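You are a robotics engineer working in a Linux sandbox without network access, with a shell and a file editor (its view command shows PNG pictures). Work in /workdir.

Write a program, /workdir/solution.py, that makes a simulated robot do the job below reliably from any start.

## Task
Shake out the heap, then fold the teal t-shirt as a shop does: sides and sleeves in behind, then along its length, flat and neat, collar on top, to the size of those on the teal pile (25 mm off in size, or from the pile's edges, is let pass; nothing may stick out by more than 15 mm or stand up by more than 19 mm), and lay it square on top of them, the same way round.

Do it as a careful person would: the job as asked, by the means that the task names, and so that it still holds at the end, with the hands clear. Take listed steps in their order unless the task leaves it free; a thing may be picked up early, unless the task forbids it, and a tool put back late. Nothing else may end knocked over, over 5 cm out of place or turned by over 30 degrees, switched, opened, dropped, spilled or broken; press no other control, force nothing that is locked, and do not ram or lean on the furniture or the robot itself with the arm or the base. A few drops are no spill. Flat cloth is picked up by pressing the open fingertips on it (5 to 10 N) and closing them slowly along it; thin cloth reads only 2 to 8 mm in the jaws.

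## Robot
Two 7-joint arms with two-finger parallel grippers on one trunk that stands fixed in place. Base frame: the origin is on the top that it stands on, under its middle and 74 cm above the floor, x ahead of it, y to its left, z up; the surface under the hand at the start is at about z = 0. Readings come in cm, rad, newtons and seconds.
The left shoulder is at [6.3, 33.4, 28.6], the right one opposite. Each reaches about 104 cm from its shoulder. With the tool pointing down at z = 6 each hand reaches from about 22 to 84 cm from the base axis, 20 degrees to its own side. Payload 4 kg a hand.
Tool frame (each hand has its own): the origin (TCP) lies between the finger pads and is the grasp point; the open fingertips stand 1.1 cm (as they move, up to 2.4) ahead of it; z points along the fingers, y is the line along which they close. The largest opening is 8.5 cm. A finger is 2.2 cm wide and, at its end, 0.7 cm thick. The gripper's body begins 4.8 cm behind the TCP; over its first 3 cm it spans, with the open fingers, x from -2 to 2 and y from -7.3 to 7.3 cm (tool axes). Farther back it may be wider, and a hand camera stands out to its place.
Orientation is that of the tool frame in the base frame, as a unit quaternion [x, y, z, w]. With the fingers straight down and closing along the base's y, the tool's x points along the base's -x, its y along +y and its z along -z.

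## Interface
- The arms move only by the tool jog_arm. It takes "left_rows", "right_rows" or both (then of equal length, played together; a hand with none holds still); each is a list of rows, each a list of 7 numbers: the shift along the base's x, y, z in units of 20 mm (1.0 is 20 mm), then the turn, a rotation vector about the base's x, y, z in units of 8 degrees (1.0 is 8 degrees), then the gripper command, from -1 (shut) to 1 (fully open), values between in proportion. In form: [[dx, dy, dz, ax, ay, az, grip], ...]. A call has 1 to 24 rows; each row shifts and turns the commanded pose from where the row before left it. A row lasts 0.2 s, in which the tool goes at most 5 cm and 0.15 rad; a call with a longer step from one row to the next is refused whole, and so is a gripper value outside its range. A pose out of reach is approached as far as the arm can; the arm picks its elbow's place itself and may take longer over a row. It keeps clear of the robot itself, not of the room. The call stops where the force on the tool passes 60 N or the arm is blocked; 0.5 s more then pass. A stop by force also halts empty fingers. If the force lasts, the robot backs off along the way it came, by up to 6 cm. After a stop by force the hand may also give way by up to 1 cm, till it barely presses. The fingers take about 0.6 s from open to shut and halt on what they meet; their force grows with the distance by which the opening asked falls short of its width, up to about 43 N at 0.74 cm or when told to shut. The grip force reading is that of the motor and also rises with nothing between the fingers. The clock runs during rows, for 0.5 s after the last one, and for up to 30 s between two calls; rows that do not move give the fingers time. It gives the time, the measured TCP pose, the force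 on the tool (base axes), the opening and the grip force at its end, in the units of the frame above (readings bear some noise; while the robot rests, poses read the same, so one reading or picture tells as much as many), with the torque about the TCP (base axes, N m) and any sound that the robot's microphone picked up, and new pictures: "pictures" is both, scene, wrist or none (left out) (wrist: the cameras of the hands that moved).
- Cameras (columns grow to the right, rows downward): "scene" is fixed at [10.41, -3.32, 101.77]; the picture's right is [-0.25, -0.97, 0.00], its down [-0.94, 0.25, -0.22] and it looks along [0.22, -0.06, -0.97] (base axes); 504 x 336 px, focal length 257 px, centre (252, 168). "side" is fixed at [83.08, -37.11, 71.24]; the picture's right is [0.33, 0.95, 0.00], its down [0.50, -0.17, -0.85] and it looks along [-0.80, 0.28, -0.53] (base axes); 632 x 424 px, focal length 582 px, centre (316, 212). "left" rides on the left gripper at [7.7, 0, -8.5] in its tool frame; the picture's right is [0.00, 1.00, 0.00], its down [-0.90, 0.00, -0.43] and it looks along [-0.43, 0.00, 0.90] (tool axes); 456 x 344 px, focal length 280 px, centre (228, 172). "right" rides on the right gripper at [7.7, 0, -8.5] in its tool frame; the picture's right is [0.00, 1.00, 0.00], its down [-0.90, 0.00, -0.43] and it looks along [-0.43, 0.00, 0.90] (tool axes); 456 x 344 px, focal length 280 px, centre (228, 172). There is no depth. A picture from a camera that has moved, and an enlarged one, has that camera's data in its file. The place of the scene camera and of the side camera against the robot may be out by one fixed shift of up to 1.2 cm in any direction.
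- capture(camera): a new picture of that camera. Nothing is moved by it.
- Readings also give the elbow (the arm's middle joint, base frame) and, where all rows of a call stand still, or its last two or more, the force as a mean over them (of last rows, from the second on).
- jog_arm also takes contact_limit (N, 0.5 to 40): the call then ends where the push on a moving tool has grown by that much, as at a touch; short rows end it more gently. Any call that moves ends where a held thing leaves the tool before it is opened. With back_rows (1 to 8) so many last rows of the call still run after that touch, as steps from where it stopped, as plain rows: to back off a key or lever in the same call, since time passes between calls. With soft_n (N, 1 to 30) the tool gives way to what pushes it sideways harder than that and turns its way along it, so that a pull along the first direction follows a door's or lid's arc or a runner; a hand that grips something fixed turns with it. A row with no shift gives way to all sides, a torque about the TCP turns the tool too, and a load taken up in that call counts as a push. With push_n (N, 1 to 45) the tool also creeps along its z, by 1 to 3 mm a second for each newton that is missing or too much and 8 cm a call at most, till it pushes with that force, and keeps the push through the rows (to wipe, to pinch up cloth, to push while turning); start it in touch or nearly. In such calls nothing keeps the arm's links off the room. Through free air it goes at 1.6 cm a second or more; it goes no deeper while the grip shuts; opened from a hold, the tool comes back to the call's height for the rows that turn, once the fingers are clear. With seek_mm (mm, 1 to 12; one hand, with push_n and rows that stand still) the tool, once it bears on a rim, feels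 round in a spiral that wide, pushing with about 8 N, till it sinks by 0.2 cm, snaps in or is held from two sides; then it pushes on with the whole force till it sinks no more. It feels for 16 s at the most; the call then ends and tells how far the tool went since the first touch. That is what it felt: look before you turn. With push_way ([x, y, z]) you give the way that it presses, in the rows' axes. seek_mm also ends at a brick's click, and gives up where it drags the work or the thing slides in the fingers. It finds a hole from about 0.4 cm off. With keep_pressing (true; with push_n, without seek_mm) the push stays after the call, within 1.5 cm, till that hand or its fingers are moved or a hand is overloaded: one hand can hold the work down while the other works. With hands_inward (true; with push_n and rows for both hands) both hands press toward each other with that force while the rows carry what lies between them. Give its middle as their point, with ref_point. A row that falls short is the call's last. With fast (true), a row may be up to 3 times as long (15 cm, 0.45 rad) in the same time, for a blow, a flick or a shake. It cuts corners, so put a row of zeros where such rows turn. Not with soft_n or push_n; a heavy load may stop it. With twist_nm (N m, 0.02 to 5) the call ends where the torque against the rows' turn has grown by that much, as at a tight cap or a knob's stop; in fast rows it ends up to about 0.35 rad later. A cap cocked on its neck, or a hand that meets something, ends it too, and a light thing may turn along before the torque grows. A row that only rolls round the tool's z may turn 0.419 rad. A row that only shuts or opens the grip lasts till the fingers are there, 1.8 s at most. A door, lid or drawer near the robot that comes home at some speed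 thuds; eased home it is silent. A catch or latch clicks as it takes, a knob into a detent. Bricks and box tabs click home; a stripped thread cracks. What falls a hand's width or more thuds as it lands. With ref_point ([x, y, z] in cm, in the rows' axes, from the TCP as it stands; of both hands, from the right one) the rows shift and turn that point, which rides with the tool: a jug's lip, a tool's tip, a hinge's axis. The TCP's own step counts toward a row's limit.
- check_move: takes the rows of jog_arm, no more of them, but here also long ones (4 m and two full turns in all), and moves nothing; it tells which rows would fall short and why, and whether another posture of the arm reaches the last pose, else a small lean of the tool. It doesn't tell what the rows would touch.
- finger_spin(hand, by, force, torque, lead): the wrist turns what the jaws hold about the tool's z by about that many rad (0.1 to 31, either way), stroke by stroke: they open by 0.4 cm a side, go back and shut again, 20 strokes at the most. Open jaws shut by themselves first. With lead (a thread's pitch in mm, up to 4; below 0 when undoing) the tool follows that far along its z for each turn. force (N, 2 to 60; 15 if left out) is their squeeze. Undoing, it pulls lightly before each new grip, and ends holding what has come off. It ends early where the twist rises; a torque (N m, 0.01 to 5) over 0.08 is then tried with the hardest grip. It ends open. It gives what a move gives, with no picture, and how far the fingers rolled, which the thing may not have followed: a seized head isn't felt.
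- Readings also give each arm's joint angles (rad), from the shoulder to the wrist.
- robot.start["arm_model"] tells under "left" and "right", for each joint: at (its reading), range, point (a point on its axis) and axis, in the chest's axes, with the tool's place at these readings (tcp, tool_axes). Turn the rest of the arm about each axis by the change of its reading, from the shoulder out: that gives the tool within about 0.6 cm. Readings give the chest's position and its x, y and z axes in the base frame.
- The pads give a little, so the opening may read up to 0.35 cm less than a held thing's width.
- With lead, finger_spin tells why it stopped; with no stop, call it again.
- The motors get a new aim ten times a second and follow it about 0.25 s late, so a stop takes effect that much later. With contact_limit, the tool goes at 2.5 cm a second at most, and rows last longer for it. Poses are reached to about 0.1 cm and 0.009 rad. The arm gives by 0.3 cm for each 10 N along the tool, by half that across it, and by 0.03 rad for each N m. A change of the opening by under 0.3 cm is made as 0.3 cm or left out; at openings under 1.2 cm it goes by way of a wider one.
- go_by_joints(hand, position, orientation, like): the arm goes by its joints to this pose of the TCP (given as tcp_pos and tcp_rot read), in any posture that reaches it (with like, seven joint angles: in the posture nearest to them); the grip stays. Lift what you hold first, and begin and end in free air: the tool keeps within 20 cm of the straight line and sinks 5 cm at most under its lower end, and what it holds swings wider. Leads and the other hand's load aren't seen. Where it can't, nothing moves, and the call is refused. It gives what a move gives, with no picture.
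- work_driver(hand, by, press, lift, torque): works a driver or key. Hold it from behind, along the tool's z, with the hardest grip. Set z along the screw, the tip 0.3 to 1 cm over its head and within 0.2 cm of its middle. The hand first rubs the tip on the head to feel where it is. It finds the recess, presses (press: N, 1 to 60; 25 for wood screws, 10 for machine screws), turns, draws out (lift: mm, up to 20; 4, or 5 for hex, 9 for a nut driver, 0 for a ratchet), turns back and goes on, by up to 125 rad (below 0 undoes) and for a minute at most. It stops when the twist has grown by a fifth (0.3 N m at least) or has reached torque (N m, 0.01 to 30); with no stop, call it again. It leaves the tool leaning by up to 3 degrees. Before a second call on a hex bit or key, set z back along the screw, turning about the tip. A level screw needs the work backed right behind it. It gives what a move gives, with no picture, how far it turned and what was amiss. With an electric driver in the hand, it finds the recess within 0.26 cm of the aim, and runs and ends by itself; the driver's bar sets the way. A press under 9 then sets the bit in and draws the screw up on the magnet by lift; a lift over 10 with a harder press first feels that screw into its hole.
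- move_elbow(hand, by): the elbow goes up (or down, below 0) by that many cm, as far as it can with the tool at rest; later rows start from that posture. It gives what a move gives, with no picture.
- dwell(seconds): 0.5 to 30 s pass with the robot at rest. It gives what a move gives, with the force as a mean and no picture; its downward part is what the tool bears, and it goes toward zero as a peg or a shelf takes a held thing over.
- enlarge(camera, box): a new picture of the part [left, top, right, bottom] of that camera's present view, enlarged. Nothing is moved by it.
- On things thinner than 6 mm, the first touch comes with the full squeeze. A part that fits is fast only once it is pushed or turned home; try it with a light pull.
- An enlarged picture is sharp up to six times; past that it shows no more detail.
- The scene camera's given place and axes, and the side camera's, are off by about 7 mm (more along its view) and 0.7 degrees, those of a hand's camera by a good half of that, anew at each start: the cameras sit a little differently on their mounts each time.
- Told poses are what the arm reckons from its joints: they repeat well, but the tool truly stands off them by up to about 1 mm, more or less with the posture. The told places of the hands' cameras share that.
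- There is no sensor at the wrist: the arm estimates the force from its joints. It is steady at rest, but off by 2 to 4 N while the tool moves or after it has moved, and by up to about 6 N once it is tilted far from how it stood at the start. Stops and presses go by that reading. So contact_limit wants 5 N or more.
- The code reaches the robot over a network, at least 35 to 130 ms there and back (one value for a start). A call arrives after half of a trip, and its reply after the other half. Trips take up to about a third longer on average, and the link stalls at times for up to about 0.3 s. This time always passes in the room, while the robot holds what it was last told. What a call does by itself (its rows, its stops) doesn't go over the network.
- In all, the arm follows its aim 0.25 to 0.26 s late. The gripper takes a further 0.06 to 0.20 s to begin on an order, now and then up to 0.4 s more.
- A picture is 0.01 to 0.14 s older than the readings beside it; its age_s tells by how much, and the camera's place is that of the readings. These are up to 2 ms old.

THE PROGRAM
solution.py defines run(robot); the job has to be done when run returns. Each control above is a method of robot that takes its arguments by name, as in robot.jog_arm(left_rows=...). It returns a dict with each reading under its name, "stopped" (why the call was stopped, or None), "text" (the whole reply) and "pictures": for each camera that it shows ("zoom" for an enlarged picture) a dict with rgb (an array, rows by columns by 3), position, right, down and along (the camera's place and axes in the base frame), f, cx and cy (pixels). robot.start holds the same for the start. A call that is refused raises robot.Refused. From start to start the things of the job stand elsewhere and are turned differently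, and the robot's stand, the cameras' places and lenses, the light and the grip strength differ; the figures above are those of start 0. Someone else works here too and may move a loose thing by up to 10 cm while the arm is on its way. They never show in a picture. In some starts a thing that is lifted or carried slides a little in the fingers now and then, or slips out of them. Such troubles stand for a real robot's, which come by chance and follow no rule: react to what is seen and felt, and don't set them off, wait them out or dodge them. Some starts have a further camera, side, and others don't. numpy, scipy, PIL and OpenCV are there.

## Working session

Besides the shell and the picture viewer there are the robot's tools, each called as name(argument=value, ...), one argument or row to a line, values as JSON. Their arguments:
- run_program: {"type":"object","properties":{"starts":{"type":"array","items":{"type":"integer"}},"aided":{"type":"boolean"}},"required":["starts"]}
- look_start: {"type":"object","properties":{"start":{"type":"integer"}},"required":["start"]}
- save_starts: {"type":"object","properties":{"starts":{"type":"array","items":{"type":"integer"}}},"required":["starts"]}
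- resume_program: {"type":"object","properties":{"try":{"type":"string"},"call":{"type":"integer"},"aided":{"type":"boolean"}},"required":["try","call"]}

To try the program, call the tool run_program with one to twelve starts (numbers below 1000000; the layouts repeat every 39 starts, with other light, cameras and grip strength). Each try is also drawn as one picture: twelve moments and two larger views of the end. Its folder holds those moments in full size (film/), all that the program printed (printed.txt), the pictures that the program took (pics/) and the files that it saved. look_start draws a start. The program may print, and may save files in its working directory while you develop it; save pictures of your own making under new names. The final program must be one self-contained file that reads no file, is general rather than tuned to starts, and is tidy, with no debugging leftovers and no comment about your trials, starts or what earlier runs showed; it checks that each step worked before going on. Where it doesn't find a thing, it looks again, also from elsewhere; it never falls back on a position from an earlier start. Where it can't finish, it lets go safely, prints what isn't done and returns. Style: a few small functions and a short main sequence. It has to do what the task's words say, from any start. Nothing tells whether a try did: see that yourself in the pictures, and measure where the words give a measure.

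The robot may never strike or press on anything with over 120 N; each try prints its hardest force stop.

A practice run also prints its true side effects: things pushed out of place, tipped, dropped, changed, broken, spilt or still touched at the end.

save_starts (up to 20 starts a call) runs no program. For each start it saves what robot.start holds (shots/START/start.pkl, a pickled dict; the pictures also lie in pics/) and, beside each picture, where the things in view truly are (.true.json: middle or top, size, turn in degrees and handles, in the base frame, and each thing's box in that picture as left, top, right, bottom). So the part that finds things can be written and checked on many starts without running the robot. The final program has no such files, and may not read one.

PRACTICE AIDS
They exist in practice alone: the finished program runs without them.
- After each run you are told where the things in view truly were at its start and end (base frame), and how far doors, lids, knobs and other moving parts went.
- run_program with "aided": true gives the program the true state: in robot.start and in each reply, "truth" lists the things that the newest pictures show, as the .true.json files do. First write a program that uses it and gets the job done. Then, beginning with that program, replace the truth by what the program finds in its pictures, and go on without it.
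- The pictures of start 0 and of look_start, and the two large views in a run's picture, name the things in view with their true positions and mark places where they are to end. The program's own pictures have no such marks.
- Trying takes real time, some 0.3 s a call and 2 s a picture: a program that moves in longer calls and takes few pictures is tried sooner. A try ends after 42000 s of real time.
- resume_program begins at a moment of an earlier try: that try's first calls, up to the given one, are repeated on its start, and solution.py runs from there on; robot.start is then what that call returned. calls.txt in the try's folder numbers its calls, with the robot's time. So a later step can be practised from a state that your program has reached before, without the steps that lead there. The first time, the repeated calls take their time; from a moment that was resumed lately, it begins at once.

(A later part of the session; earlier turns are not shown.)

```bash
cd /workdir; python tools/pk.py view/a.png 4 1.0 raw 'runs/008*/*overview_right.pkl' ; ls runs/008_start0/*.pkl | xargs -n1 basename | tr '\n' ' '; for s in 0 1 6 7 8 13 19 21 23 25 30 36; do echo "== $s"; grep -E "^##|STOP|TROUBLE" runs/008_start$s/log.txt | cut -c1-260; done
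```

```text
== 0
## pile pile={middle=[36.6, 24.6, 0.0] heading=-0.0 length=34.8 width=28.2 top=4.29 far=57.0 collar_y=1.6}
## true [([36.9, 24.4, 2.9], 90.0)]
## tip first=[54.8, -4.5, 33.8] tip=[55.0, -13.1, 30.7]
## caught length=68.7
## diagonal neck=[36.0, 1.6, 0.0] heading=-43.3 score=0.76
39 spread/stretch t=93.0 real=1138 | [41.8, -6.88, 58.49] F[-0.1, -3.1, 0.2] w0.32/42.8 | [42.04, -66.76, 60.5] F[0.0, 4.2, -0.4] w0.28/43.3 STOP stopped in row 7 (right hand): the force on the tool changed by as much as was asked; the commanded pose now lies 
## flat neck=[34.9, -4.0, 0.0] heading=-92.3 score=0.85 far=[53.3, -59.7, 0.0] shoulder=[48.5, -8.4, 0.0] hem=[43.6, -64.9, 0.0] yellow=60.03
## strip neck=[38.5, -2.3, 0.0] score=0.92 off=0.48 box={middle=[38.6, -34.7, 0.0] heading=90.97 length=68.51 width=28.51} widths=[26.8, 27.4, 27.4, 27.3, 27.7, 27.7, 27.1] mids=[0.6, 0.5, 0.4, -0.1, -0.1, -0.5, -0.1]
== 1
## pile pile={middle=[50.7, 30.7, 0.0] heading=0.0 length=35.4 width=28.5 top=4.05 far=72.9 collar_y=7.75}
## true [([50.3, 30.3, 2.9], 89.0)]
## tip first=[56.1, -4.3, 30.3] tip=[56.1, -6.5, 29.7]
## caught length=69.41
## diagonal neck=[40.0, 7.4, 0.0] heading=-43.75 score=0.79
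38 spread/stretch t=95.7 real=1099 | [41.83, -0.82, 58.48] F[0.6, -3.2, -0.8] w0.27/22.9 | [42.03, -62.54, 60.46] F[-1.1, 5.2, -0.8] w0.27/22.5 STOP stopped in row 9 (right hand): the force on the tool changed by as much as was asked; the commanded pose now li
## flat neck=[42.3, 2.6, 0.0] heading=-91.35 score=0.87 far=[61.1, -53.7, 0.0] shoulder=[56.0, -1.5, 0.0] hem=[51.4, -59.2, 0.0] yellow=56.52
TROUBLE the left hand holds no cloth
== 6
## pile pile={middle=[51.7, 39.3, 0.0] heading=0.0 length=35.1 width=28.2 top=4.29 far=72.0 collar_y=16.3}
## true [([52.2, 39.5, 2.9], 91.0)]
## tip first=[55.9, -4.3, 23.8] tip=[55.9, -0.4, 24.2]
## caught length=75.09
## diagonal neck=[35.0, 11.0, 0.0] heading=-41.67 score=0.74
39 spread/stretch t=98.7 real=1214 | [41.89, 7.7, 58.6] F[1.6, -0.9, -0.3] w0.24/34.5 | [42.07, -54.13, 60.37] F[0.5, 2.5, 0.0] w0.28/34.7 STOP stopped in row 9 (right hand): the force on the tool changed by as much as was asked; the commanded pose now lies on
## flat neck=[42.0, 12.7, 0.0] heading=-92.03 score=0.91 far=[61.1, -45.2, 0.0] shoulder=[55.6, 8.4, 0.0] hem=[51.4, -50.5, 0.0] yellow=56.7
## strip neck=[46.6, 12.4, 0.0] score=0.75 off=-0.79 box={middle=[47.4, -20.5, 0.0] heading=90.0 length=69.3 width=28.2} widths=[27.1, 28.3, 28.3, 28.3, 27.4, 26.5, 24.4] mids=[-0.2, -0.1, 0.1, -0.1, -0.6, -0.8, -0.9]
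== 7
## pile pile={middle=[45.0, 31.1, 0.0] heading=6.12 length=35.36 width=28.45 top=2.78 far=67.2 collar_y=8.1}
## true [([44.4, 30.3, 2.9], 96.0)]
## tip first=[55.5, -4.5, 29.9] tip=[55.5, -5.4, 29.6]
## caught length=69.63
## diagonal neck=[41.9, 7.0, 0.0] heading=-46.07 score=0.78
39 spread/stretch t=102.5 real=1279 | [41.78, -0.56, 58.43] F[0.9, -2.6, 0.3] w0.31/31.2 | [42.14, -61.7, 60.48] F[0.6, 4.1, 0.7] w0.31/30.7 STOP stopped in row 9 (right hand): the force on the tool changed by as much as was asked; the commanded pose now lies 
## flat neck=[35.0, 2.3, 0.0] heading=-90.84 score=0.88 far=[53.3, -53.3, 0.0] shoulder=[48.7, -1.7, 0.0] hem=[43.5, -59.2, 0.0] yellow=58.86
56 fold_sides/stretch t=151.2 real=1849 | [47.91, 2.11, 57.51] F[1.3, -2.8, 0.0] w0.31/31.2 | [47.91, -61.15, 57.62] F[0.0, 0.2, -0.1] w0.24/28.2 STOP stopped in row 8 (right hand): the force on the tool changed by as much as was asked; the commanded pose now 
## strip neck=[41.8, 4.5, 0.0] score=0.92 off=-0.7 box={middle=[42.5, -27.3, 0.0] heading=90.0 length=67.8 width=27.9} widths=[27.4, 27.7, 28.3, 27.7, 28.0, 26.5, 24.7] mids=[0.1, 0.2, -0.0, -0.0, 0.1, -0.4, -0.3]
== 8
TROUBLE the pile is not in sight
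== 13
## pile pile={middle=[49.6, 22.2, 0.0] heading=6.34 length=36.11 width=28.92 top=3.2 far=72.0 collar_y=-0.8}
## true [([49.8, 22.4, 2.9], 97.0)]
## tip first=[49.3, -5.8, 25.2] tip=[49.2, -5.4, 25.2]
## caught length=73.47
## diagonal neck=[39.8, -0.0, 0.0] heading=-45.19 score=0.82
## flat neck=[41.8, -4.0, 0.0] heading=-91.79 score=0.89 far=[62.0, -61.8, 0.0] shoulder=[55.4, -8.2, 0.0] hem=[52.4, -67.0, 0.0] yellow=62.1
69 fold_sides/stretch t=164.7 real=1893 | [47.78, -7.12, 57.43] F[2.3, -4.4, -0.3] w0.36/35.9 | [47.92, -71.35, 57.42] F[-0.8, 5.1, -1.5] w0.28/35.8 STOP stopped in row 8 (right hand): the force on the tool changed by as much as was asked; the commanded pose n
## strip neck=[41.4, -5.1, 0.0] score=0.95 off=-1.15 box={middle=[41.5, -37.7, 0.0] heading=88.29 length=69.59 width=27.82} widths=[26.5, 27.4, 28.0, 28.0, 27.7, 27.1, 26.5] mids=[-0.5, -0.2, -0.0, 0.0, 0.1, 0.1, 0.9]
== 19
TROUBLE the pile is not in sight
== 21
## pile pile={middle=[39.3, 20.3, 0.0] heading=-3.58 length=35.05 width=28.22 top=3.65 far=62.1 collar_y=-2.75}
## true [([39.0, 20.0, 2.9], 86.0)]
## tip first=[55.5, -4.5, 37.1] tip=[55.6, -11.5, 34.2]
## caught length=65.23
## diagonal neck=[34.5, 1.4, 0.0] heading=-40.27 score=0.72
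39 spread/stretch t=98.7 real=1233 | [41.73, -11.44, 58.48] F[0.2, -1.8, -0.2] w0.31/40.1 | [41.98, -71.12, 60.47] F[-1.2, 2.8, -2.1] w0.37/39.5 STOP stopped in row 7 (right hand): the force on the tool changed by as much as was asked; the commanded pose now l
## flat neck=[35.6, -7.7, 0.0] heading=-88.19 score=0.9 far=[56.9, -61.7, 0.0] shoulder=[49.5, -11.1, 0.0] hem=[47.5, -67.9, 0.0] yellow=57.6
56 fold_sides/stretch t=144.3 real=1746 | [47.92, -8.57, 57.53] F[-0.1, -0.2, -0.9] w0.0/32.2 | [47.81, -72.63, 57.55] F[0.4, 0.3, -2.7] w0.37/39.8 STOP stopped in row 8 (left hand): the held thing left the tool; the commanded pose is now the measured one
TROUBLE the left hand holds no cloth
== 23
## pile pile={middle=[51.0, 20.6, 0.0] heading=2.2 length=36.12 width=28.86 top=2.32 far=73.2 collar_y=-2.41}
## true [([50.3, 20.2, 2.9], 92.0)]
## tip first=[44.8, -6.7, 22.5] tip=[44.4, -5.1, 22.6]
## caught length=76.12
## diagonal neck=[37.1, -6.5, 0.0] heading=-37.91 score=0.77
39 spread/stretch t=105.5 real=1181 | [41.65, -11.37, 58.43] F[-0.6, -5.1, 1.7] w0.32/26.7 | [42.12, -73.23, 60.37] F[0.9, 4.7, -0.2] w0.28/27.0 STOP stopped in row 9 (right hand): the force on the tool changed by as much as was asked; the commanded pose now l
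## flat neck=[43.2, -7.8, 0.0] heading=-93.06 score=0.86 far=[62.0, -64.6, 0.0] shoulder=[56.7, -12.3, 0.0] hem=[52.3, -70.1, 0.0] yellow=59.67
## strip neck=[40.3, -7.1, 0.0] score=0.91 off=-2.24 box={middle=[41.2, -39.3, 0.0] heading=87.55 length=68.87 width=28.23} widths=[27.7, 28.4, 27.7, 28.4, 28.1, 27.4, 26.8] mids=[-0.1, 0.1, 0.1, 0.1, 0.1, 0.3, 0.5]
106 after/inspect/move t=237.5 real=2550 | [40.88, 26.26, 27.96] F[0.8, -15.2, 0.2] w8.6/0.1 | [40.96, 0.91, 27.95] F[-2.0, 14.9, 0.2] w8.44/0.0 STOP stopped in row 5 (left hand): the arm was blocked; the commanded pose is now the measured one
TROUBLE stopped in row 5 (left hand): the arm was blocked; the commanded pose is now the measured one
== 25
TROUBLE the pile is not in sight
== 30
## pile pile={middle=[49.1, 30.0, 0.0] heading=-8.3 length=35.74 width=28.84 top=3.49 far=72.9 collar_y=7.03}
## true [([48.3, 29.9, 2.9], 81.0)]
## tip first=[55.1, -4.5, 29.1] tip=[55.1, -4.4, 29.2]
## caught length=69.88
## diagonal neck=[40.7, 5.9, 0.0] heading=-45.61 score=0.79
38 spread/stretch t=95.2 real=1150 | [41.79, -1.79, 58.53] F[0.8, -3.1, -1.1] w0.32/38.0 | [42.06, -62.88, 60.44] F[1.1, 4.0, -0.5] w0.32/38.2 STOP stopped in row 9 (right hand): the force on the tool changed by as much as was asked; the commanded pose now lie
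## flat neck=[42.1, 1.9, 0.0] heading=-89.25 score=0.84 far=[61.7, -53.5, 0.0] shoulder=[55.9, -1.7, 0.0] hem=[52.1, -59.5, 0.0] yellow=57.06
55 fold_sides/stretch t=136.9 real=1585 | [47.75, 0.79, 57.32] F[2.0, -3.0, 0.1] w0.2/38.0 | [47.89, -63.3, 57.53] F[1.9, 3.1, 0.4] w0.24/37.7 STOP stopped in row 8 (right hand): the force on the tool changed by as much as was asked; the commanded pose now lie
## strip neck=[38.8, 3.1, 0.0] score=0.94 off=-2.01 box={middle=[41.6, -28.7, 0.0] heading=91.4 length=68.09 width=27.28} widths=[25.9, 26.8, 26.8, 27.1, 27.4, 27.5, 26.5] mids=[0.3, 0.3, 0.2, 0.1, 0.1, 0.1, -0.1]
== 36
## pile pile={middle=[52.6, 19.8, 0.0] heading=0.0 length=36.3 width=28.8 top=2.84 far=72.9 collar_y=-3.2}
## true [([52.2, 19.8, 2.9], 92.0)]
## tip first=[58.2, -3.9, 31.3] tip=[57.8, -14.0, 28.5]
## caught length=71.18
## diagonal neck=[39.0, -3.8, 0.0] heading=-43.12 score=0.73
39 spread/stretch t=98.2 real=1117 | [41.78, -11.82, 58.46] F[-0.4, -2.9, 0.1] w0.31/37.1 | [42.05, -71.94, 60.53] F[-0.9, 5.2, 0.2] w0.39/9.0 STOP stopped in row 8 (right hand): the force on the tool changed by as much as was asked; the commanded pose now lie
## flat neck=[42.1, -7.2, 0.0] heading=-88.82 score=0.82 far=[63.5, -63.3, 0.0] shoulder=[55.9, -10.7, 0.0] hem=[54.1, -69.1, 0.0] yellow=51.39
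## strip neck=[47.2, -6.6, 0.0] score=0.95 off=-0.99 box={middle=[46.9, -38.5, 0.0] heading=87.71 length=67.93 width=28.79} widths=[27.7, 29.0, 28.3, 28.6, 28.0, 27.4, 25.9] mids=[-0.5, 0.1, -0.3, -0.1, -0.0, 0.2, 1.2]
TROUBLE the left hand holds no clothTraceback (most recent call last):
  File "/workdir/tools/pk.py", line 21, in <module>
    save(out,tile(ims,n))
             ~~~~^^^^^^^
  File "/workdir/tools/common.py", line 24, in tile
    h=max(i.shape[0] for i in ims); w=max(i.shape[1] for i in ims)
ValueError: max() iterable argument is empty
ls: cannot access 'runs/008_start0/*.pkl': No such file or directory
basename: missing operand
Try 'basename --help' for more information.
```

```bash
cd /workdir; ls runs; ls runs/008_start0; ls runs/008_start0/pics | head -80; wc -l src/*.py
```

```text
002_start1
004_start0
005_start1
005_start16
005_start30
006_start0
006_start1
006_start12
006_start16
006_start23
006_start28
006_start3
006_start34
006_start5
006_start6
006_start7
006_start9
007_start0
007_start1
007_start12
007_start16
007_start23
007_start28
007_start3
007_start34
007_start5
007_start6
007_start7
007_start9
008_start0
008_start1
008_start13
008_start19
008_start21
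008_start23
008_start25
008_start30
008_start36
008_start6
008_start7
008_start8
calls.txt
film
film.png
log.txt
pics
printed.txt
solution.py
000_left.json
000_left.png
000_right.json
000_right.png
000_scene.json
000_scene.png
000_side.json
000_side.png
006_left.json
006_left.png
008_left.json
008_left.png
012_right.json
012_right.png
017_left.json
017_left.png
029_right.json
029_right.png
032_right.json
032_right.png
044_left.json
044_left.png
065_right.json
065_right.png
079_scene.json
079_scene.png
080_side.json
080_side.png
082_scene.json
082_scene.png
083_side.json
083_side.png
090_right.json
090_right.png
099_scene.json
099_scene.png
100_side.json
100_side.png
102_scene.json
102_scene.png
103_side.json
103_side.png
105_scene.json
105_scene.png
106_side.json
106_side.png
108_scene.json
108_scene.png
109_side.json
109_side.png
115_left.json
115_left.png
118_left.json
118_left.png
119_side.json
119_side.png
122_right.json
122_right.png
136_left.json
136_left.png
138_left.json
138_left.png
139_side.json
139_side.png
142_right.json
142_right.png
   98 src/arms.py
  128 src/base.py
  225 src/core.py
   82 src/dev.py
   11 src/e1.py
   20 src/e2.py
   64 src/e3.py
  204 src/e4.py
    4 src/ident.py
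  239 src/main.py
   15 src/plan.py
    1 src/st.py
 1091 total
```

```bash
cd /workdir; cat src/core.py
```

```text
"""Shake out a heaped t-shirt, fold it like those on the pile and lay it on top of them.

Lengths are in cm and headings in degrees from the base's x. Places on the shirt are (u, v): u runs
from the collar's points to the hem and v from the middle to the side.
"""
from types import SimpleNamespace

import cv2
import numpy as np
from scipy import ndimage, optimize
from scipy.spatial.transform import Rotation

HANDS = ("left", "right")
SIDE = {"left": 1, "right": -1}
UP = np.array([0.0, 0.0, 1.0])
CELL = 0.3
CORNER = np.array([0.0, -90.0])

LENGTH, HALF_HEM = 67.5, 22.7
COLLAR = [(2.0, -9.7), (0.0, -7.7), (1.7, -4.5), (2.2, 0.0), (1.7, 4.5), (0.0, 7.7), (2.0, 9.7)]
SLEEVE = [(28.2, -25.5), (29.8, -29.6), (18.5, -35.2), (16.5, -34.8), (6.8, -20.8), (4.5, -15.5)]


class Trouble(Exception):
    """A step did not work."""


# ---------------------------------------------------------------- geometry

def unit(v):
    return np.asarray(v, float) / (np.linalg.norm(v) + 1e-12)


def way(heading):
    return np.array([np.cos(np.radians(heading)), np.sin(np.radians(heading)), 0.0])


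def bearing(v):
    return np.degrees(np.arctan2(v[1], v[0]))


def at_height(p, z=0.0):
    return np.array([p[0], p[1], z], float)


def tool(fingers, camera):
    """Tool orientation from the way the fingers point and the side that the camera is on."""
    z = unit(fingers)
    y = unit(np.cross(z, camera))
    return Rotation.from_matrix(np.column_stack([np.cross(y, z), y, z]))


def posture(hand, p, rot):
    """Joint angles that reach a pose with the elbow on top."""
    side, axes, upper, fore = SIDE[hand], rot.as_matrix(), 42.08, 31.44
    wrist = np.asarray(p, float) - 30.95 * axes[:, 2] - [6.0, 33.0 * side, 28.57]
    d, swing = np.linalg.norm(wrist), np.arctan2(wrist[1], wrist[0])
    q4 = np.arccos(np.clip((d * d - upper ** 2 - fore ** 2) / (2 * upper * fore), -1, 1))
    q2 = np.arccos(wrist[2] / d) - np.arctan2(fore * np.sin(q4), upper + fore * np.cos(q4))
    m = Rotation.from_euler("ZY", [swing, q2 + q4]).as_matrix().T @ axes * [-1, -1, 1]
    q5, q6, q7 = np.arctan2(m[1, 2], m[0, 2]), np.arccos(np.clip(m[2, 2], -1, 1)), np.arctan2(m[2, 1], -m[2, 0])
    if abs(q5) > 2.2:
        q5, q6, q7 = q5 - np.pi * np.sign(q5), -q6, q7 - np.pi * np.sign(q7)
    return np.array([-side * swing, q2, 0.0, q4, side * q5, q6, side * q7])


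def aim(hand, p, rot, lean=0, level=False):
    """The orientation nearest to rot, leant outward by lean, that the arm can hold at p.

    rot may be the camera's heading, for fingers that point down. With level, the jaws' line stays as it is if it can.
    """
    rot = rot if isinstance(rot, Rotation) else tool(-UP, way(rot))
    outward = np.cross(unit([p[0] - 6.0, p[1] - 33.0 * SIDE[hand], 0.0]), UP)
    tilts = [(rot.apply([0, 1, 0]), t) for t in sorted(range(-45, 46, 3), key=abs) if level]
    tilts += [(outward, t) for t in sorted(range(-60, 125, 3), key=lambda t: abs(t - lean))]
    best = (-np.inf, None)
    for axis, tilt in tilts:
        tilted = Rotation.from_rotvec(axis * np.radians(tilt)) * rot
        q = posture(hand, p, tilted)
        room = min(2.38 - q[3], q[3] - 0.52, 1.92 - abs(q[5]), q[1] + 0.8)
        if room >= 0:
            return tilted
        best = max(best, (room, tilted), key=lambda b: b[0])
    return best[1]


def view_pose(eye, target, top=(1.0, 0.0, 0.0)):
    """Tool pose that puts a hand camera at eye, looking at target."""
    along = unit(np.subtract(target, eye))
    rot = tool(along, top) * Rotation.from_euler("y", 25.5, degrees=True)
    return np.asarray(eye, float) - rot.apply([7.7, 0.0, -8.5]), rot


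def meeting_point(lines):
    """The point nearest to lines given as (point, direction)."""
    across = [np.eye(3) - np.outer(unit(d), unit(d)) for _, d in lines]
    return np.linalg.solve(sum(across), sum(a @ p for a, (p, _) in zip(across, lines)))


# ---------------------------------------------------------------- seeing

def colours(pic):
    """Masks of the cloth, print included, and of the print's yellow, and the brightness."""
    r, g, b = cv2.split(cv2.GaussianBlur(np.asarray(pic["rgb"], np.float32), (0, 0), 0.9) + 1.5)
    teal = (r < 0.70 * g) & (b > 0.72 * g) & (b < 1.5 * g)
    teal = ndimage.binary_opening(teal)
    cloth = ndimage.binary_fill_holes(teal)
    return cloth, cloth & (r > 1.25 * b) & (g > 1.15 * b), g


def rays(pic, cols, rows):
    a, b = (np.asarray(cols) + 0.5 - pic["cx"]) / pic["f"], (np.asarray(rows) + 0.5 - pic["cy"]) / pic["f"]
    return np.multiply.outer(a, pic["right"]) + np.multiply.outer(b, pic["down"]) + pic["along"]


def largest(mask):
    labels, count = ndimage.label(mask)
    return labels == 1 + np.argmax(np.bincount(labels.ravel())[1:]) if count else mask


class Plan:
    """A picture redrawn as seen from straight above, true for what lies at height z."""

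    def __init__(self, pic, z=0.5):
        self.eye = np.asarray(pic["position"], float)
        x, y = np.meshgrid(CORNER[0] + CELL * np.arange(310), CORNER[1] + CELL * np.arange(560), indexing="ij")
        self.xyz = np.stack([x, y, np.full_like(x, z)], -1)
        d = self.xyz - self.eye
        depth = np.maximum(d @ pic["along"], 1e-3)
        cols, rows = (np.float32(pic[c] - 0.5 + pic["f"] * (d @ pic[axis]) / depth) for c, axis in (("cx", "right"), ("cy", "down")))
        cloth, yellow, light = (cv2.remap(np.float32(m), cols, rows, cv2.INTER_LINEAR) for m in colours(pic))
        self.cloth, self.yellow, self.light = cloth > 0.5, yellow > 0.5, light
        self.seen = light > 0

    def keep(self, mask):
        """Take only the largest piece of cloth within mask for the shirt."""
        self.seen &= mask | ~self.cloth
        self.cloth = largest(self.cloth & mask)
        self.yellow &= self.cloth
        if self.cloth.sum() * CELL ** 2 < 150:
            raise Trouble("the shirt is not in sight")
        return self

    def keep_printed(self):
        """Take only the piece of cloth that shows most of the print."""
        labels, _ = ndimage.label(self.cloth)
        shown = np.bincount(labels[self.yellow], minlength=1)
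        if shown.max() * CELL ** 2 < 25:
            raise Trouble("the pile is not in sight")
        return self.keep(labels == shown.argmax())

    def inside(self, box, margin):
        d = self.xyz - box.middle
        return ((abs(d @ way(box.heading)) < box.length / 2 + margin)
                & (abs(d @ way(box.heading + 90)) < box.width / 2 + margin))

    def sample(self, image, points):
        cells = (np.asarray(points)[..., :2] - CORNER) / CELL
        return ndimage.map_coordinates(image, np.moveaxis(cells, -1, 0), order=1, output=float)

    def rim(self):
        return self.xyz[self.cloth & ~ndimage.binary_erosion(self.cloth)]

    def edge(self, start, direction):
        """Where the cloth ends on the way from a point on it."""
        line = start + np.outer(np.arange(0, 90, 0.1), direction)
        return line[np.argmax(self.sample(np.float32(self.cloth), line) < 0.5)]

    def fit(self, outline, headings):
        """Where a part of the shirt's outline lies best: origin, heading of u and how well, up to 1."""
        outline = np.asarray(outline, float)
        run = np.r_[0, np.cumsum(np.linalg.norm(np.diff(outline, axis=0), axis=1))]
        points = np.column_stack([np.interp(np.linspace(0, run[-1], int(run[-1] / 0.7)), run, c) for c in outline.T])
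        inward = np.gradient(points, axis=0) @ [[0, -1], [1, 0]] / 0.7
        depth = CELL * (ndimage.distance_transform_edt(self.cloth) - ndimage.distance_transform_edt(~self.cloth))
        depth = ndimage.gaussian_filter(depth, 1)

        def score(origins, heading):
            axes = np.array([way(heading), way(heading + 90)])[:, :2]
            on, within = (self.sample(depth, origins[..., None, :2] + (points + s * inward) @ axes) for s in (0, 1))
            return (np.clip(2 * (within - on), 0, 1) / (1 + (on / 0.7) ** 2)).mean(-1)

        rim, found = self.rim(), []
        for heading in headings:
            origins = np.concatenate([rim - p @ [way(heading), way(heading + 90)] for p in points[7::16]])
            scores = score(origins, heading)
            found.append((scores.max(), np.r_[origins[scores.argmax(), :2], heading]))
        first = max(found, key=lambda f: f[0])[1]
        best = optimize.minimize(lambda p: -score(p[:2], p[2]), first, method="Nelder-Mead",
                                 options={"initial_simplex": first + np.vstack([np.zeros(3), np.diag([0.5, 0.5, 2])]), "xatol": 0.05, "fatol": 1e-3})
        return at_height(best.x), best.x[2], -best.fun


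def lowest_ray(pic, holder):
    """The line of sight to the lowest tip of the cloth that hangs from holder."""
    cloth = colours(pic)[0]
    rows, cols = np.nonzero(cloth)
    d, to_holder = rays(pic, cols, rows), at_height(holder - pic["position"])
    points = d * (to_holder @ to_holder / np.maximum(d @ to_holder, 1e-6))[:, None]
    cloth[rows, cols] = np.linalg.norm(points[:, :2] - to_holder[:2], axis=1) < 24
    hanging = largest(cloth)[rows, cols]
    if hanging.sum() < 300:
        raise Trouble("no cloth hangs from the hand")
    points = points[hanging]
    return np.asarray(pic["position"], float), points[points[:, 2] < points[:, 2].min() + 1.0].mean(0) - 0.6 * UP


def box_round(plan):
    """The smallest rectangle round the cloth; its heading points from the collar past the print."""
    middle, size, turn = cv2.minAreaRect(np.float32(plan.xyz[plan.cloth][:, :2]))
    middle, heading = at_height(middle), turn + (90 if size[1] > size[0] else 0)
    if plan.yellow.any() and (plan.xyz[plan.yellow].mean(0) - middle) @ way(heading) < 0:
        heading += 180
    return SimpleNamespace(middle=middle, heading=bearing(way(heading)), length=max(size), width=min(size))


def table_end(plan, axis, span):
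    """Where the bright table top gives way to the floor, going forward (axis 0) or right (axis 1)."""
    across = plan.xyz[..., 1 - axis]
    light = np.where(plan.seen & ~plan.cloth & (across > span[0]) & (across < span[1]), plan.light, np.nan)
    known = np.isfinite(light).sum(1 - axis) > 20
    places = plan.xyz[..., axis].mean(1 - axis)[known]
    profile = np.nanmedian(np.compress(known, light, axis), 1 - axis)
    drop = np.gradient(ndimage.gaussian_filter1d(profile, 2)) * (1 if axis else -1)
    return places[np.argmax(np.where(abs(places) > 45, drop, 0))]
```

```bash
cd /workdir; cat src/arms.py src/main.py
```

```text
# ---------------------------------------------------------------- moving

def grip_for(opening):
    return opening / 4.25 - 1


def tip_ahead(opening):
    """How far the fingertips stand ahead of the TCP."""
    return 1.1 + 1.3 * np.sqrt(1 - (opening / 8.5) ** 2)


class Arms:
    """The two arms. A leg of a move maps hands to (place, orientation or camera heading, grip)."""

    def __init__(self, robot):
        self.robot, self.state = robot, robot.start
        self.grip = {hand: 1.0 for hand in HANDS}
        self.wish = {hand: self.rot(hand) for hand in HANDS}

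    def pos(self, hand):
        return np.array(self.state[hand + "_tcp_pos"], float)

    def rot(self, hand):
        return Rotation.from_quat(self.state[hand + "_tcp_rot"])

    def go(self, hand, p, rot):
        self.wish[hand], rot = rot, aim(hand, p, rot)
        self.state = self.robot.go_by_joints(hand=hand, position=[float(c) for c in p], orientation=rot.as_quat().tolist(),
                                             like=posture(hand, p, rot).tolist())

    def jog(self, rows, may_stop=False, **options):
        self.state = self.robot.jog_arm(**{hand + "_rows": np.array(r, float).tolist() for hand, r in rows.items()}, **options)
        self.grip.update({hand: r[-1][6] for hand, r in rows.items()})
        if self.state["stopped"] and not may_stop:
            raise Trouble(self.state["stopped"])

    def move(self, *legs, step=4.5):
        hands = [hand for hand in HANDS if any(hand in leg for leg in legs)]
        now = {hand: (self.pos(hand), self.rot(hand), self.grip[hand]) for hand in hands}
        rows = {hand: [] for hand in hands}
        for leg in legs:
            changes, count = {}, 1
            for hand in hands:
                before = (now[hand][0], self.wish[hand], now[hand][2])
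                p, self.wish[hand], grip = (*leg.get(hand, ()), *before[len(leg.get(hand, ())):])
                rot = aim(hand, p, self.wish[hand])
                shift, turn = np.subtract(p, now[hand][0]), (rot * now[hand][1].inv()).as_rotvec(degrees=True)
                changes[hand], now[hand] = np.r_[shift / 2, turn / 8], (np.asarray(p, float), rot, grip)
                count = max(count, int(np.ceil(max(np.linalg.norm(shift) / step, np.linalg.norm(turn) / 8))))
            for hand in hands:
                rows[hand] += [[*changes[hand] / count, now[hand][2]]] * count
        for first in range(0, len(rows[hands[0]]), 24):
            self.jog({hand: rows[hand][first:first + 24] for hand in hands})

    def set_grip(self, hands, grip):
        self.jog({hand: [[0] * 6 + [grip]] * 2 for hand in hands}, may_stop=True)

    def picture(self, hand):
        return self.robot.capture(camera=hand)["pictures"][hand]

    def look(self, hand, eye, target, top=(1.0, 0.0, 0.0)):
        self.move({hand: (*view_pose(eye, target, top), 1.0)})
        return self.picture(hand)

    def check_hold(self, hands):
        for hand in hands:
            if self.state[hand + "_width"] < 0.1:
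                raise Trouble(f"the {hand} hand holds no cloth")

    def pinch(self, targets, opening=5.0, level=0.3):
        """Press the open fingertips on the cloth at each hand's (place, orientation) and draw them together."""
        start = grip_for(opening)
        poses = {hand: (at_height(p, level + tip_ahead(opening) + 0.4), rot) for hand, (p, rot) in targets.items()}
        self.move({hand: (p + 7 * UP, aim(hand, p, rot, level=True), start) for hand, (p, rot) in poses.items()})
        self.move({hand: (p,) for hand, (p, _) in poses.items()}, step=2.5)
        rows = [[0] * 6 + [grip] for grip in [*np.arange(start - 0.2, -1, -0.2), -1, -1]]
        self.jog({hand: rows for hand in targets}, push_n=7, push_way=[0, 0, -1])
        self.set_grip(targets, -1)
        self.check_hold(targets)

    def release(self, hands, sweep=None, opening=3.5):
        """Let go; with sweep, the fingers lay the held edge over that way as they leave."""
        self.set_grip(hands, grip_for(opening))
        aside = {hand: self.pos(hand) + (0 if sweep is None else sweep[hand]) for hand in hands}
        self.move({hand: (aside[hand],) for hand in hands}, {hand: (aside[hand] + 6 * UP,) for hand in hands}, step=2.0)
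        self.move({hand: (aside[hand] + 16 * UP, bearing(self.rot(hand).apply([1, 0, 0]))) for hand in hands})

    def shake(self, hands, times):
        self.jog({hand: [[0, 0, dz, 0, 0, 0, -1] for dz in (-3.5, 0, 3.5, 0) * times] for hand in hands}, fast=True)
        self.check_hold(hands)

    def stretch(self, most):
        """Draw the right hand away until the cloth between the hands is taut, then ease it."""
        self.jog({"right": [[0, -0.5, 0, 0, 0, 0, -1]] * most}, may_stop=True, contact_limit=5)
        self.check_hold(HANDS)
        return self.pos("right")[1] + 1.0


# ---------------------------------------------------------------- looking round

def find_pile(arms):
    """The pile's rectangle and the height of its top, from two views of its print."""
    lines, eye, target = [], np.array([44.0, 2.0, 62.0]), np.array([42.0, 16.0, 0.0])
    for _ in range(2):
        pic = arms.look("left", eye, target, eye - [6.0, 33.0, eye[2]] if not lines else (1.0, 0.0, 0.0))
        plan = Plan(pic, 3.0).keep_printed()
        mark = plan.xyz[plan.yellow].mean(0)
        lines.append((plan.eye, mark - plan.eye))
        eye, target = at_height(mark, 58) - [3, 0, 0], at_height(mark) - [11, 0, 0]
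    top = meeting_point(lines)[2]
    pile = box_round(Plan(pic, top - 0.7).keep_printed())
    pile.top, pile.far = top, table_end(Plan(pic, 0.0), 0, (pile.middle[1] - 45, pile.middle[1] - 20))
    pile.collar_y = pile.middle[1] - 23
    return pile


def see_shirt(pic, pile, z=0.5):
    plan = Plan(pic, z)
    pile_seen = SimpleNamespace(**vars(pile))
    pile_seen.middle = pile.middle + (pile.middle - at_height(plan.eye)) * 0.5 * pile.top / (plan.eye[2] - pile.top)
    return plan.keep(~plan.inside(pile_seen, 1.5))


def overview(arms, pile):
    y = pile.collar_y - 33
    arms.move({"left": ([38, pile.middle[1] + 6, 42], 0, 1), "right": ([40, min(y, -25), 45], -10, 1)})
    plan = see_shirt(arms.look("right", [38, y, 73], [36, y, 0]), pile)
    arms.move({"right": ([42, -36, 40], -20)})
    return plan


def find_tip(arms, pile, hand, middle):
    """A place just inside the end of cloth that sticks out farthest from the heap, and the way that it points."""
    eye = np.array([max(middle[0], 30), middle[1], 55])
    plan = see_shirt(arms.look(hand, eye, at_height(middle) - [3, 0, 0], at_height(eye) - [6, 33 * SIDE[hand], 0]), pile, 1.0)
    middle, rim = plan.xyz[plan.cloth].mean(0), plan.rim()
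    reach = np.linalg.norm(rim - middle, axis=1)
    tip = rim[np.linalg.norm(rim - rim[reach.argmax()], axis=1) < 1.5].mean(0)
    out = unit(tip - middle)
    return tip - 2.8 * out, bearing(out)


def facing(hand, p, heading):
    """Of heading and its opposite, the one that puts the camera on the side away from the arm's base."""
    outward = bearing(np.subtract(p, [6, 33 * SIDE[hand], 0]))
    return outward + (heading - outward + 90) % 180 - 90


# ---------------------------------------------------------------- the steps

def lift_heap(arms, pile):
    plan = overview(arms, pile)
    middle = plan.xyz[plan.cloth].mean(0)
    if np.hypot(middle[0] - 6, middle[1] - 33) > 60:
        p, heading = find_tip(arms, pile, "right", middle)
        arms.pinch({"right": (p, facing("right", p, heading))})
        arms.move({"right": (at_height(p, 14),)}, {"right": ([36, 0, 9], 20)}, {"right": ([33, 4, 4],)})
        arms.release(["right"])
        plan = overview(arms, pile)
        middle = plan.xyz[plan.cloth].mean(0)
    arms.go("right", [58, -40, 27], CATCH)
    p, heading = find_tip(arms, pile, "left", middle)
    arms.pinch({"left": (p, facing("left", p, heading))})
    arms.move({"left": (at_height(p, 20),)}, {"left": ([42, -2, 60], -40)}, {"left": ([48, -6, 99], -40)})
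    arms.shake(["left"], 1)


CATCH = tool([0.2, 1, 0], -UP)


def catch_lowest(arms):
    """Take the hanging cloth's lowest tip with the right hand; gives the hanging length."""
    holder, ahead = arms.pos("left"), CATCH.apply([0, 0, 1])
    arms.state = arms.robot.dwell(seconds=1.0)
    first = lowest_ray(arms.picture("right"), holder)
    arms.move({"right": (sum(first) - 15 * ahead + 1.8 * UP, CATCH, 1)})
    tip = meeting_point([first, lowest_ray(arms.picture("right"), holder)])
    note("tip", first=sum(first), tip=tip)
    if np.linalg.norm(tip - sum(first)) > 12:
        raise Trouble("the lowest tip does not hang still")
    arms.move({"right": (tip - 9 * ahead + 2 * UP,)}, {"right": (tip + 0.5 * ahead + 2 * UP,)}, step=3)
    arms.set_grip(["right"], -1)
    arms.check_hold(HANDS)
    return np.linalg.norm(holder - tip)


def lay_diagonal(arms, pile, length):
    x1 = min(62, pile.far - 5)
    x0, left = max(25, x1 - 34), min(20, pile.middle[1] - 14)

    def both(x, z):
        return {"left": ([x, left, z], 0), "right": ([x, left - min(68, length - 7), z], -90)}

    arms.move({"left": ([40, 4, 80], -10), "right": ([42, -33, 42], tool([0.4, 0.8, -1], [0, -1, 0]))}, both(x0, 54))
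    arms.shake(HANDS, 1)
    arms.move(both(x0 + 2, 44), both(x1, 13))
    arms.set_grip(["left"], 0.2)
    arms.move({"left": ([x1 - 6, left - 6, 30], -10, 1)})
    return see_shirt(arms.look("left", [x1 - 18, left - 24, 52], [x1 - 27, left - 24, 0], [1, -0.5, 0]), pile)


def along_y(left, right, rise=0.0):
    """Legs for two hands that hold a line of the shirt across the robot."""
    def both(x, z, lean=0):
        rot = Rotation.from_euler("y", lean, degrees=True) * tool(-UP, way(-90))
        return {"left": ([x, left, z], rot), "right": ([x, right, z + rise], rot)}
    return both


def spread(arms, pile, plan):
    origin, heading, score = plan.fit(SLEEVE, range(-90, 10, 3))
    note("diagonal", neck=origin + 2.2 * way(heading), heading=heading, score=score)
    p, left = origin + 8.8 * way(heading) + 21 * way(heading - 90), pile.collar_y - 8.5
    arms.pinch({"left": (p, heading)})
    arms.move({"left": (p + [3, 3, 20], heading - 15), "right": ([52, left - 52, 26], -90)}, along_y(left, left - 54, 1.5)(42, 59))
    both = along_y(left, arms.stretch(9), 1.5)
    arms.move(both(42, 59))
    arms.shake(HANDS, 2)
    x = max(14, pile.far - 52)
    arms.move(both(pile.far + 8, 54), both(pile.far + 9, 27), both(pile.far - 12, 15), both(x + 2, 7), both(x, 3.5))
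    arms.release(HANDS)
    return overview(arms, pile)


def fold_sides(arms, pile, plan):
    half = V.width / 2
    origin, heading, score = plan.fit([(3.5, -13)] + COLLAR + [(4.3, 15)], range(-111, -66, 3))
    u, v = way(heading), way(heading + 90)
    low = plan.edge(origin + 30 * u + 5 * v, u) - 8 * u
    far = plan.edge(low, v)
    on_line = far - (HALF_HEM + 0.3 - half) * v
    shoulder = origin + 6 * u + half * v
    u = unit(on_line - shoulder)
    hem = plan.edge(on_line - 8 * u, u) - 2.5 * u
    note("flat", neck=origin + 2.2 * way(heading), heading=heading, score=score, far=far, shoulder=shoulder, hem=hem, yellow=plan.yellow.sum() * CELL ** 2)
    arms.pinch({"left": (shoulder, bearing(u)), "right": (hem, bearing(u))}, opening=V.ridge)
    left = pile.collar_y - 6
    both = along_y(left, left - min(np.linalg.norm(hem - shoulder) - 1, 57))
    arms.move(both((shoulder[0] + hem[0]) / 2 - 6, 20), both(48, 58))
    both = along_y(left, arms.stretch(8))
    arms.move(both(48, 58))
    arms.shake(HANDS, 1)
    x = np.clip(pile.far - 44, 18, V.xmax)
    arms.move(both(pile.far + 8, 54), both(pile.far + 9, 27), both(x, 26))
    peek("dragged")
    fold = x + 17.7 - (HALF_HEM - half) - 0.7
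    arms.move(both(fold + 1, V.width), both(fold + 10, V.width - 6), both(fold + V.width - 5, 8, 0.6 * V.lean), both(fold + V.width - 2.2, 3.6, V.lean), step=3)
    peek("folded")
    arms.release(HANDS, {hand: np.array([4.0, 0, 0.5]) for hand in HANDS}, 2.5)
    return overview(arms, pile)


def abreast(middle, z, heading, half, camera=0, pitch=0, lean=0):
    """A leg for two hands side by side across heading."""
    rot = Rotation.from_rotvec(np.radians(pitch) * way(heading - 90)) * tool(-UP, way(heading + camera))
    leg = {}
    for hand in HANDS:
        p = at_height(middle, z) + SIDE[hand] * half * way(heading + 90)
        splay = Rotation.from_rotvec(np.radians(22 if camera and hand == "right" else 0) * way(heading))
        leg[hand] = (p, aim(hand, p, splay * rot, lean) if lean else splay * rot)
    return leg


def fold_length(arms, pile, plan):
    box = box_round(plan)
    heading = -90 + (box.heading + 180) % 180 - 90
    neck, _, score = plan.fit(COLLAR, heading + np.arange(-9, 10, 3))
    u, v = way(heading), way(heading + 90)
    origin = box.middle + u * ((neck - box.middle) @ u)
    sides = {d: [plan.edge(origin + d * u, s * v) for s in (1, -1)] for d in (8, 14, 20, 28, 37, 50, 62)}
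    note("strip", neck=neck + 2.2 * u, score=score, off=(neck - origin) @ v, box=box, widths=[np.linalg.norm(a - b) for a, b in sides.values()],
         mids=[((a + b) / 2 - origin) @ v for a, b in sides.values()])
    e, m, top, length = way(pile.heading), pile.middle, pile.top, 37.2
    half = V.half or np.linalg.norm(np.subtract(*sides[8])) / 2 - 1.5
    if V.kind == "V":
        at = np.mean(sides[8], 0) + (V.u0 - 8) * u
        arms.pinch(abreast(at, 3, heading, half, V.cam, V.pitch), V.opening, 0.8)
        mid = np.array([max(at[0], 42), at[1] - 8, 0])
        hang = LENGTH - V.u0
        arms.move(abreast(at + 8 * u, 22, heading, half, V.cam, V.pitch, 20), abreast(mid, 48, 0.6 * heading, half, V.cam, V.pitch / 2, 32),
                  abreast(mid + [2, 4, 0], hang + 9, 0.15 * heading, half, V.cam))
        peek("up")
        fold, rest = length / 2, length - V.u0
        hem = fold - (LENGTH - length - 2)

        def over(x, z):
            return abreast(m + x * e, top + z, pile.heading, half, V.cam)

        arms.move(over(hem + 1, hang + 4), step=3)
        peek("over")
        arms.move(over(hem + 2, hang), over(hem + 12, hang - 7), over(fold + 3, rest + 3), step=3)
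        peek("hem")
        arms.move(*[over(fold - r * np.cos(np.radians(t)), 3.2 + r * np.sin(np.radians(t)))
                    for t, r in ((75, rest - 2), (55, rest - 3), (35, rest - 2.5), (15, rest - 0.5), (1, rest))], step=3)
        sweep = {hand: SIDE[hand] * 3.5 * way(pile.heading + 90) for hand in HANDS} if not V.half else None
        if V.cam:
            sweep = {hand: -4 * e for hand in HANDS}
    else:
        at = np.mean(sides[37], 0) + (length + 0.5 - 37) * u
        arms.pinch(abreast(at, 3, heading, half, V.cam), V.opening, 0.8)
        arms.move(abreast(at - 5 * u, 20, heading, half, V.cam, 0, 32), abreast([42, pile.collar_y - 20], 44, heading / 2, half, V.cam, 0, 32))
        peek("up")

        def over(x, z):
            return abreast(m + x * e, top + z, pile.heading, half, V.cam)

        arms.move(over(-length / 2 + 1.5, length + 3.5), step=3)
        peek("over")
        arms.move(over(-length / 2 + 2.5, length), over(-length / 2 + 12, length - 7), over(length / 2 - 4, 8), over(length / 2 - 2, 4), step=3)
        sweep = {hand: 4 * e for hand in HANDS} if V.cam else None
    peek("put")
    places = {hand: arms.pos(hand) for hand in HANDS}
    if V.spread:
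        rows = [[0] * 6 + [grip] for grip in [-1, -1, *np.arange(-0.8, grip_for(V.opening + 1.5), 0.2)]]
        arms.jog({hand: rows for hand in HANDS}, may_stop=True, push_n=V.spread, push_way=[0, 0, -1])
        arms.release(HANDS, None, V.opening + 1.5)
    else:
        arms.release(HANDS, sweep, 2.5 if sweep else 4)
    return places


def do_job(robot):
    arms = Arms(robot)
    arms.go("right", [45, -50, 45], 0)
    arms.go("left", [44, 12, 48], -20)
    pile = find_pile(arms)
    note("pile", pile=pile)
    lift_heap(arms, pile)
    length = catch_lowest(arms)
    note("caught", length=length)
    plan = lay_diagonal(arms, pile, length)
    plan = spread(arms, pile, plan)
    plan = fold_sides(arms, pile, plan)
    places = fold_length(arms, pile, plan)
    after(arms, pile, places)
```

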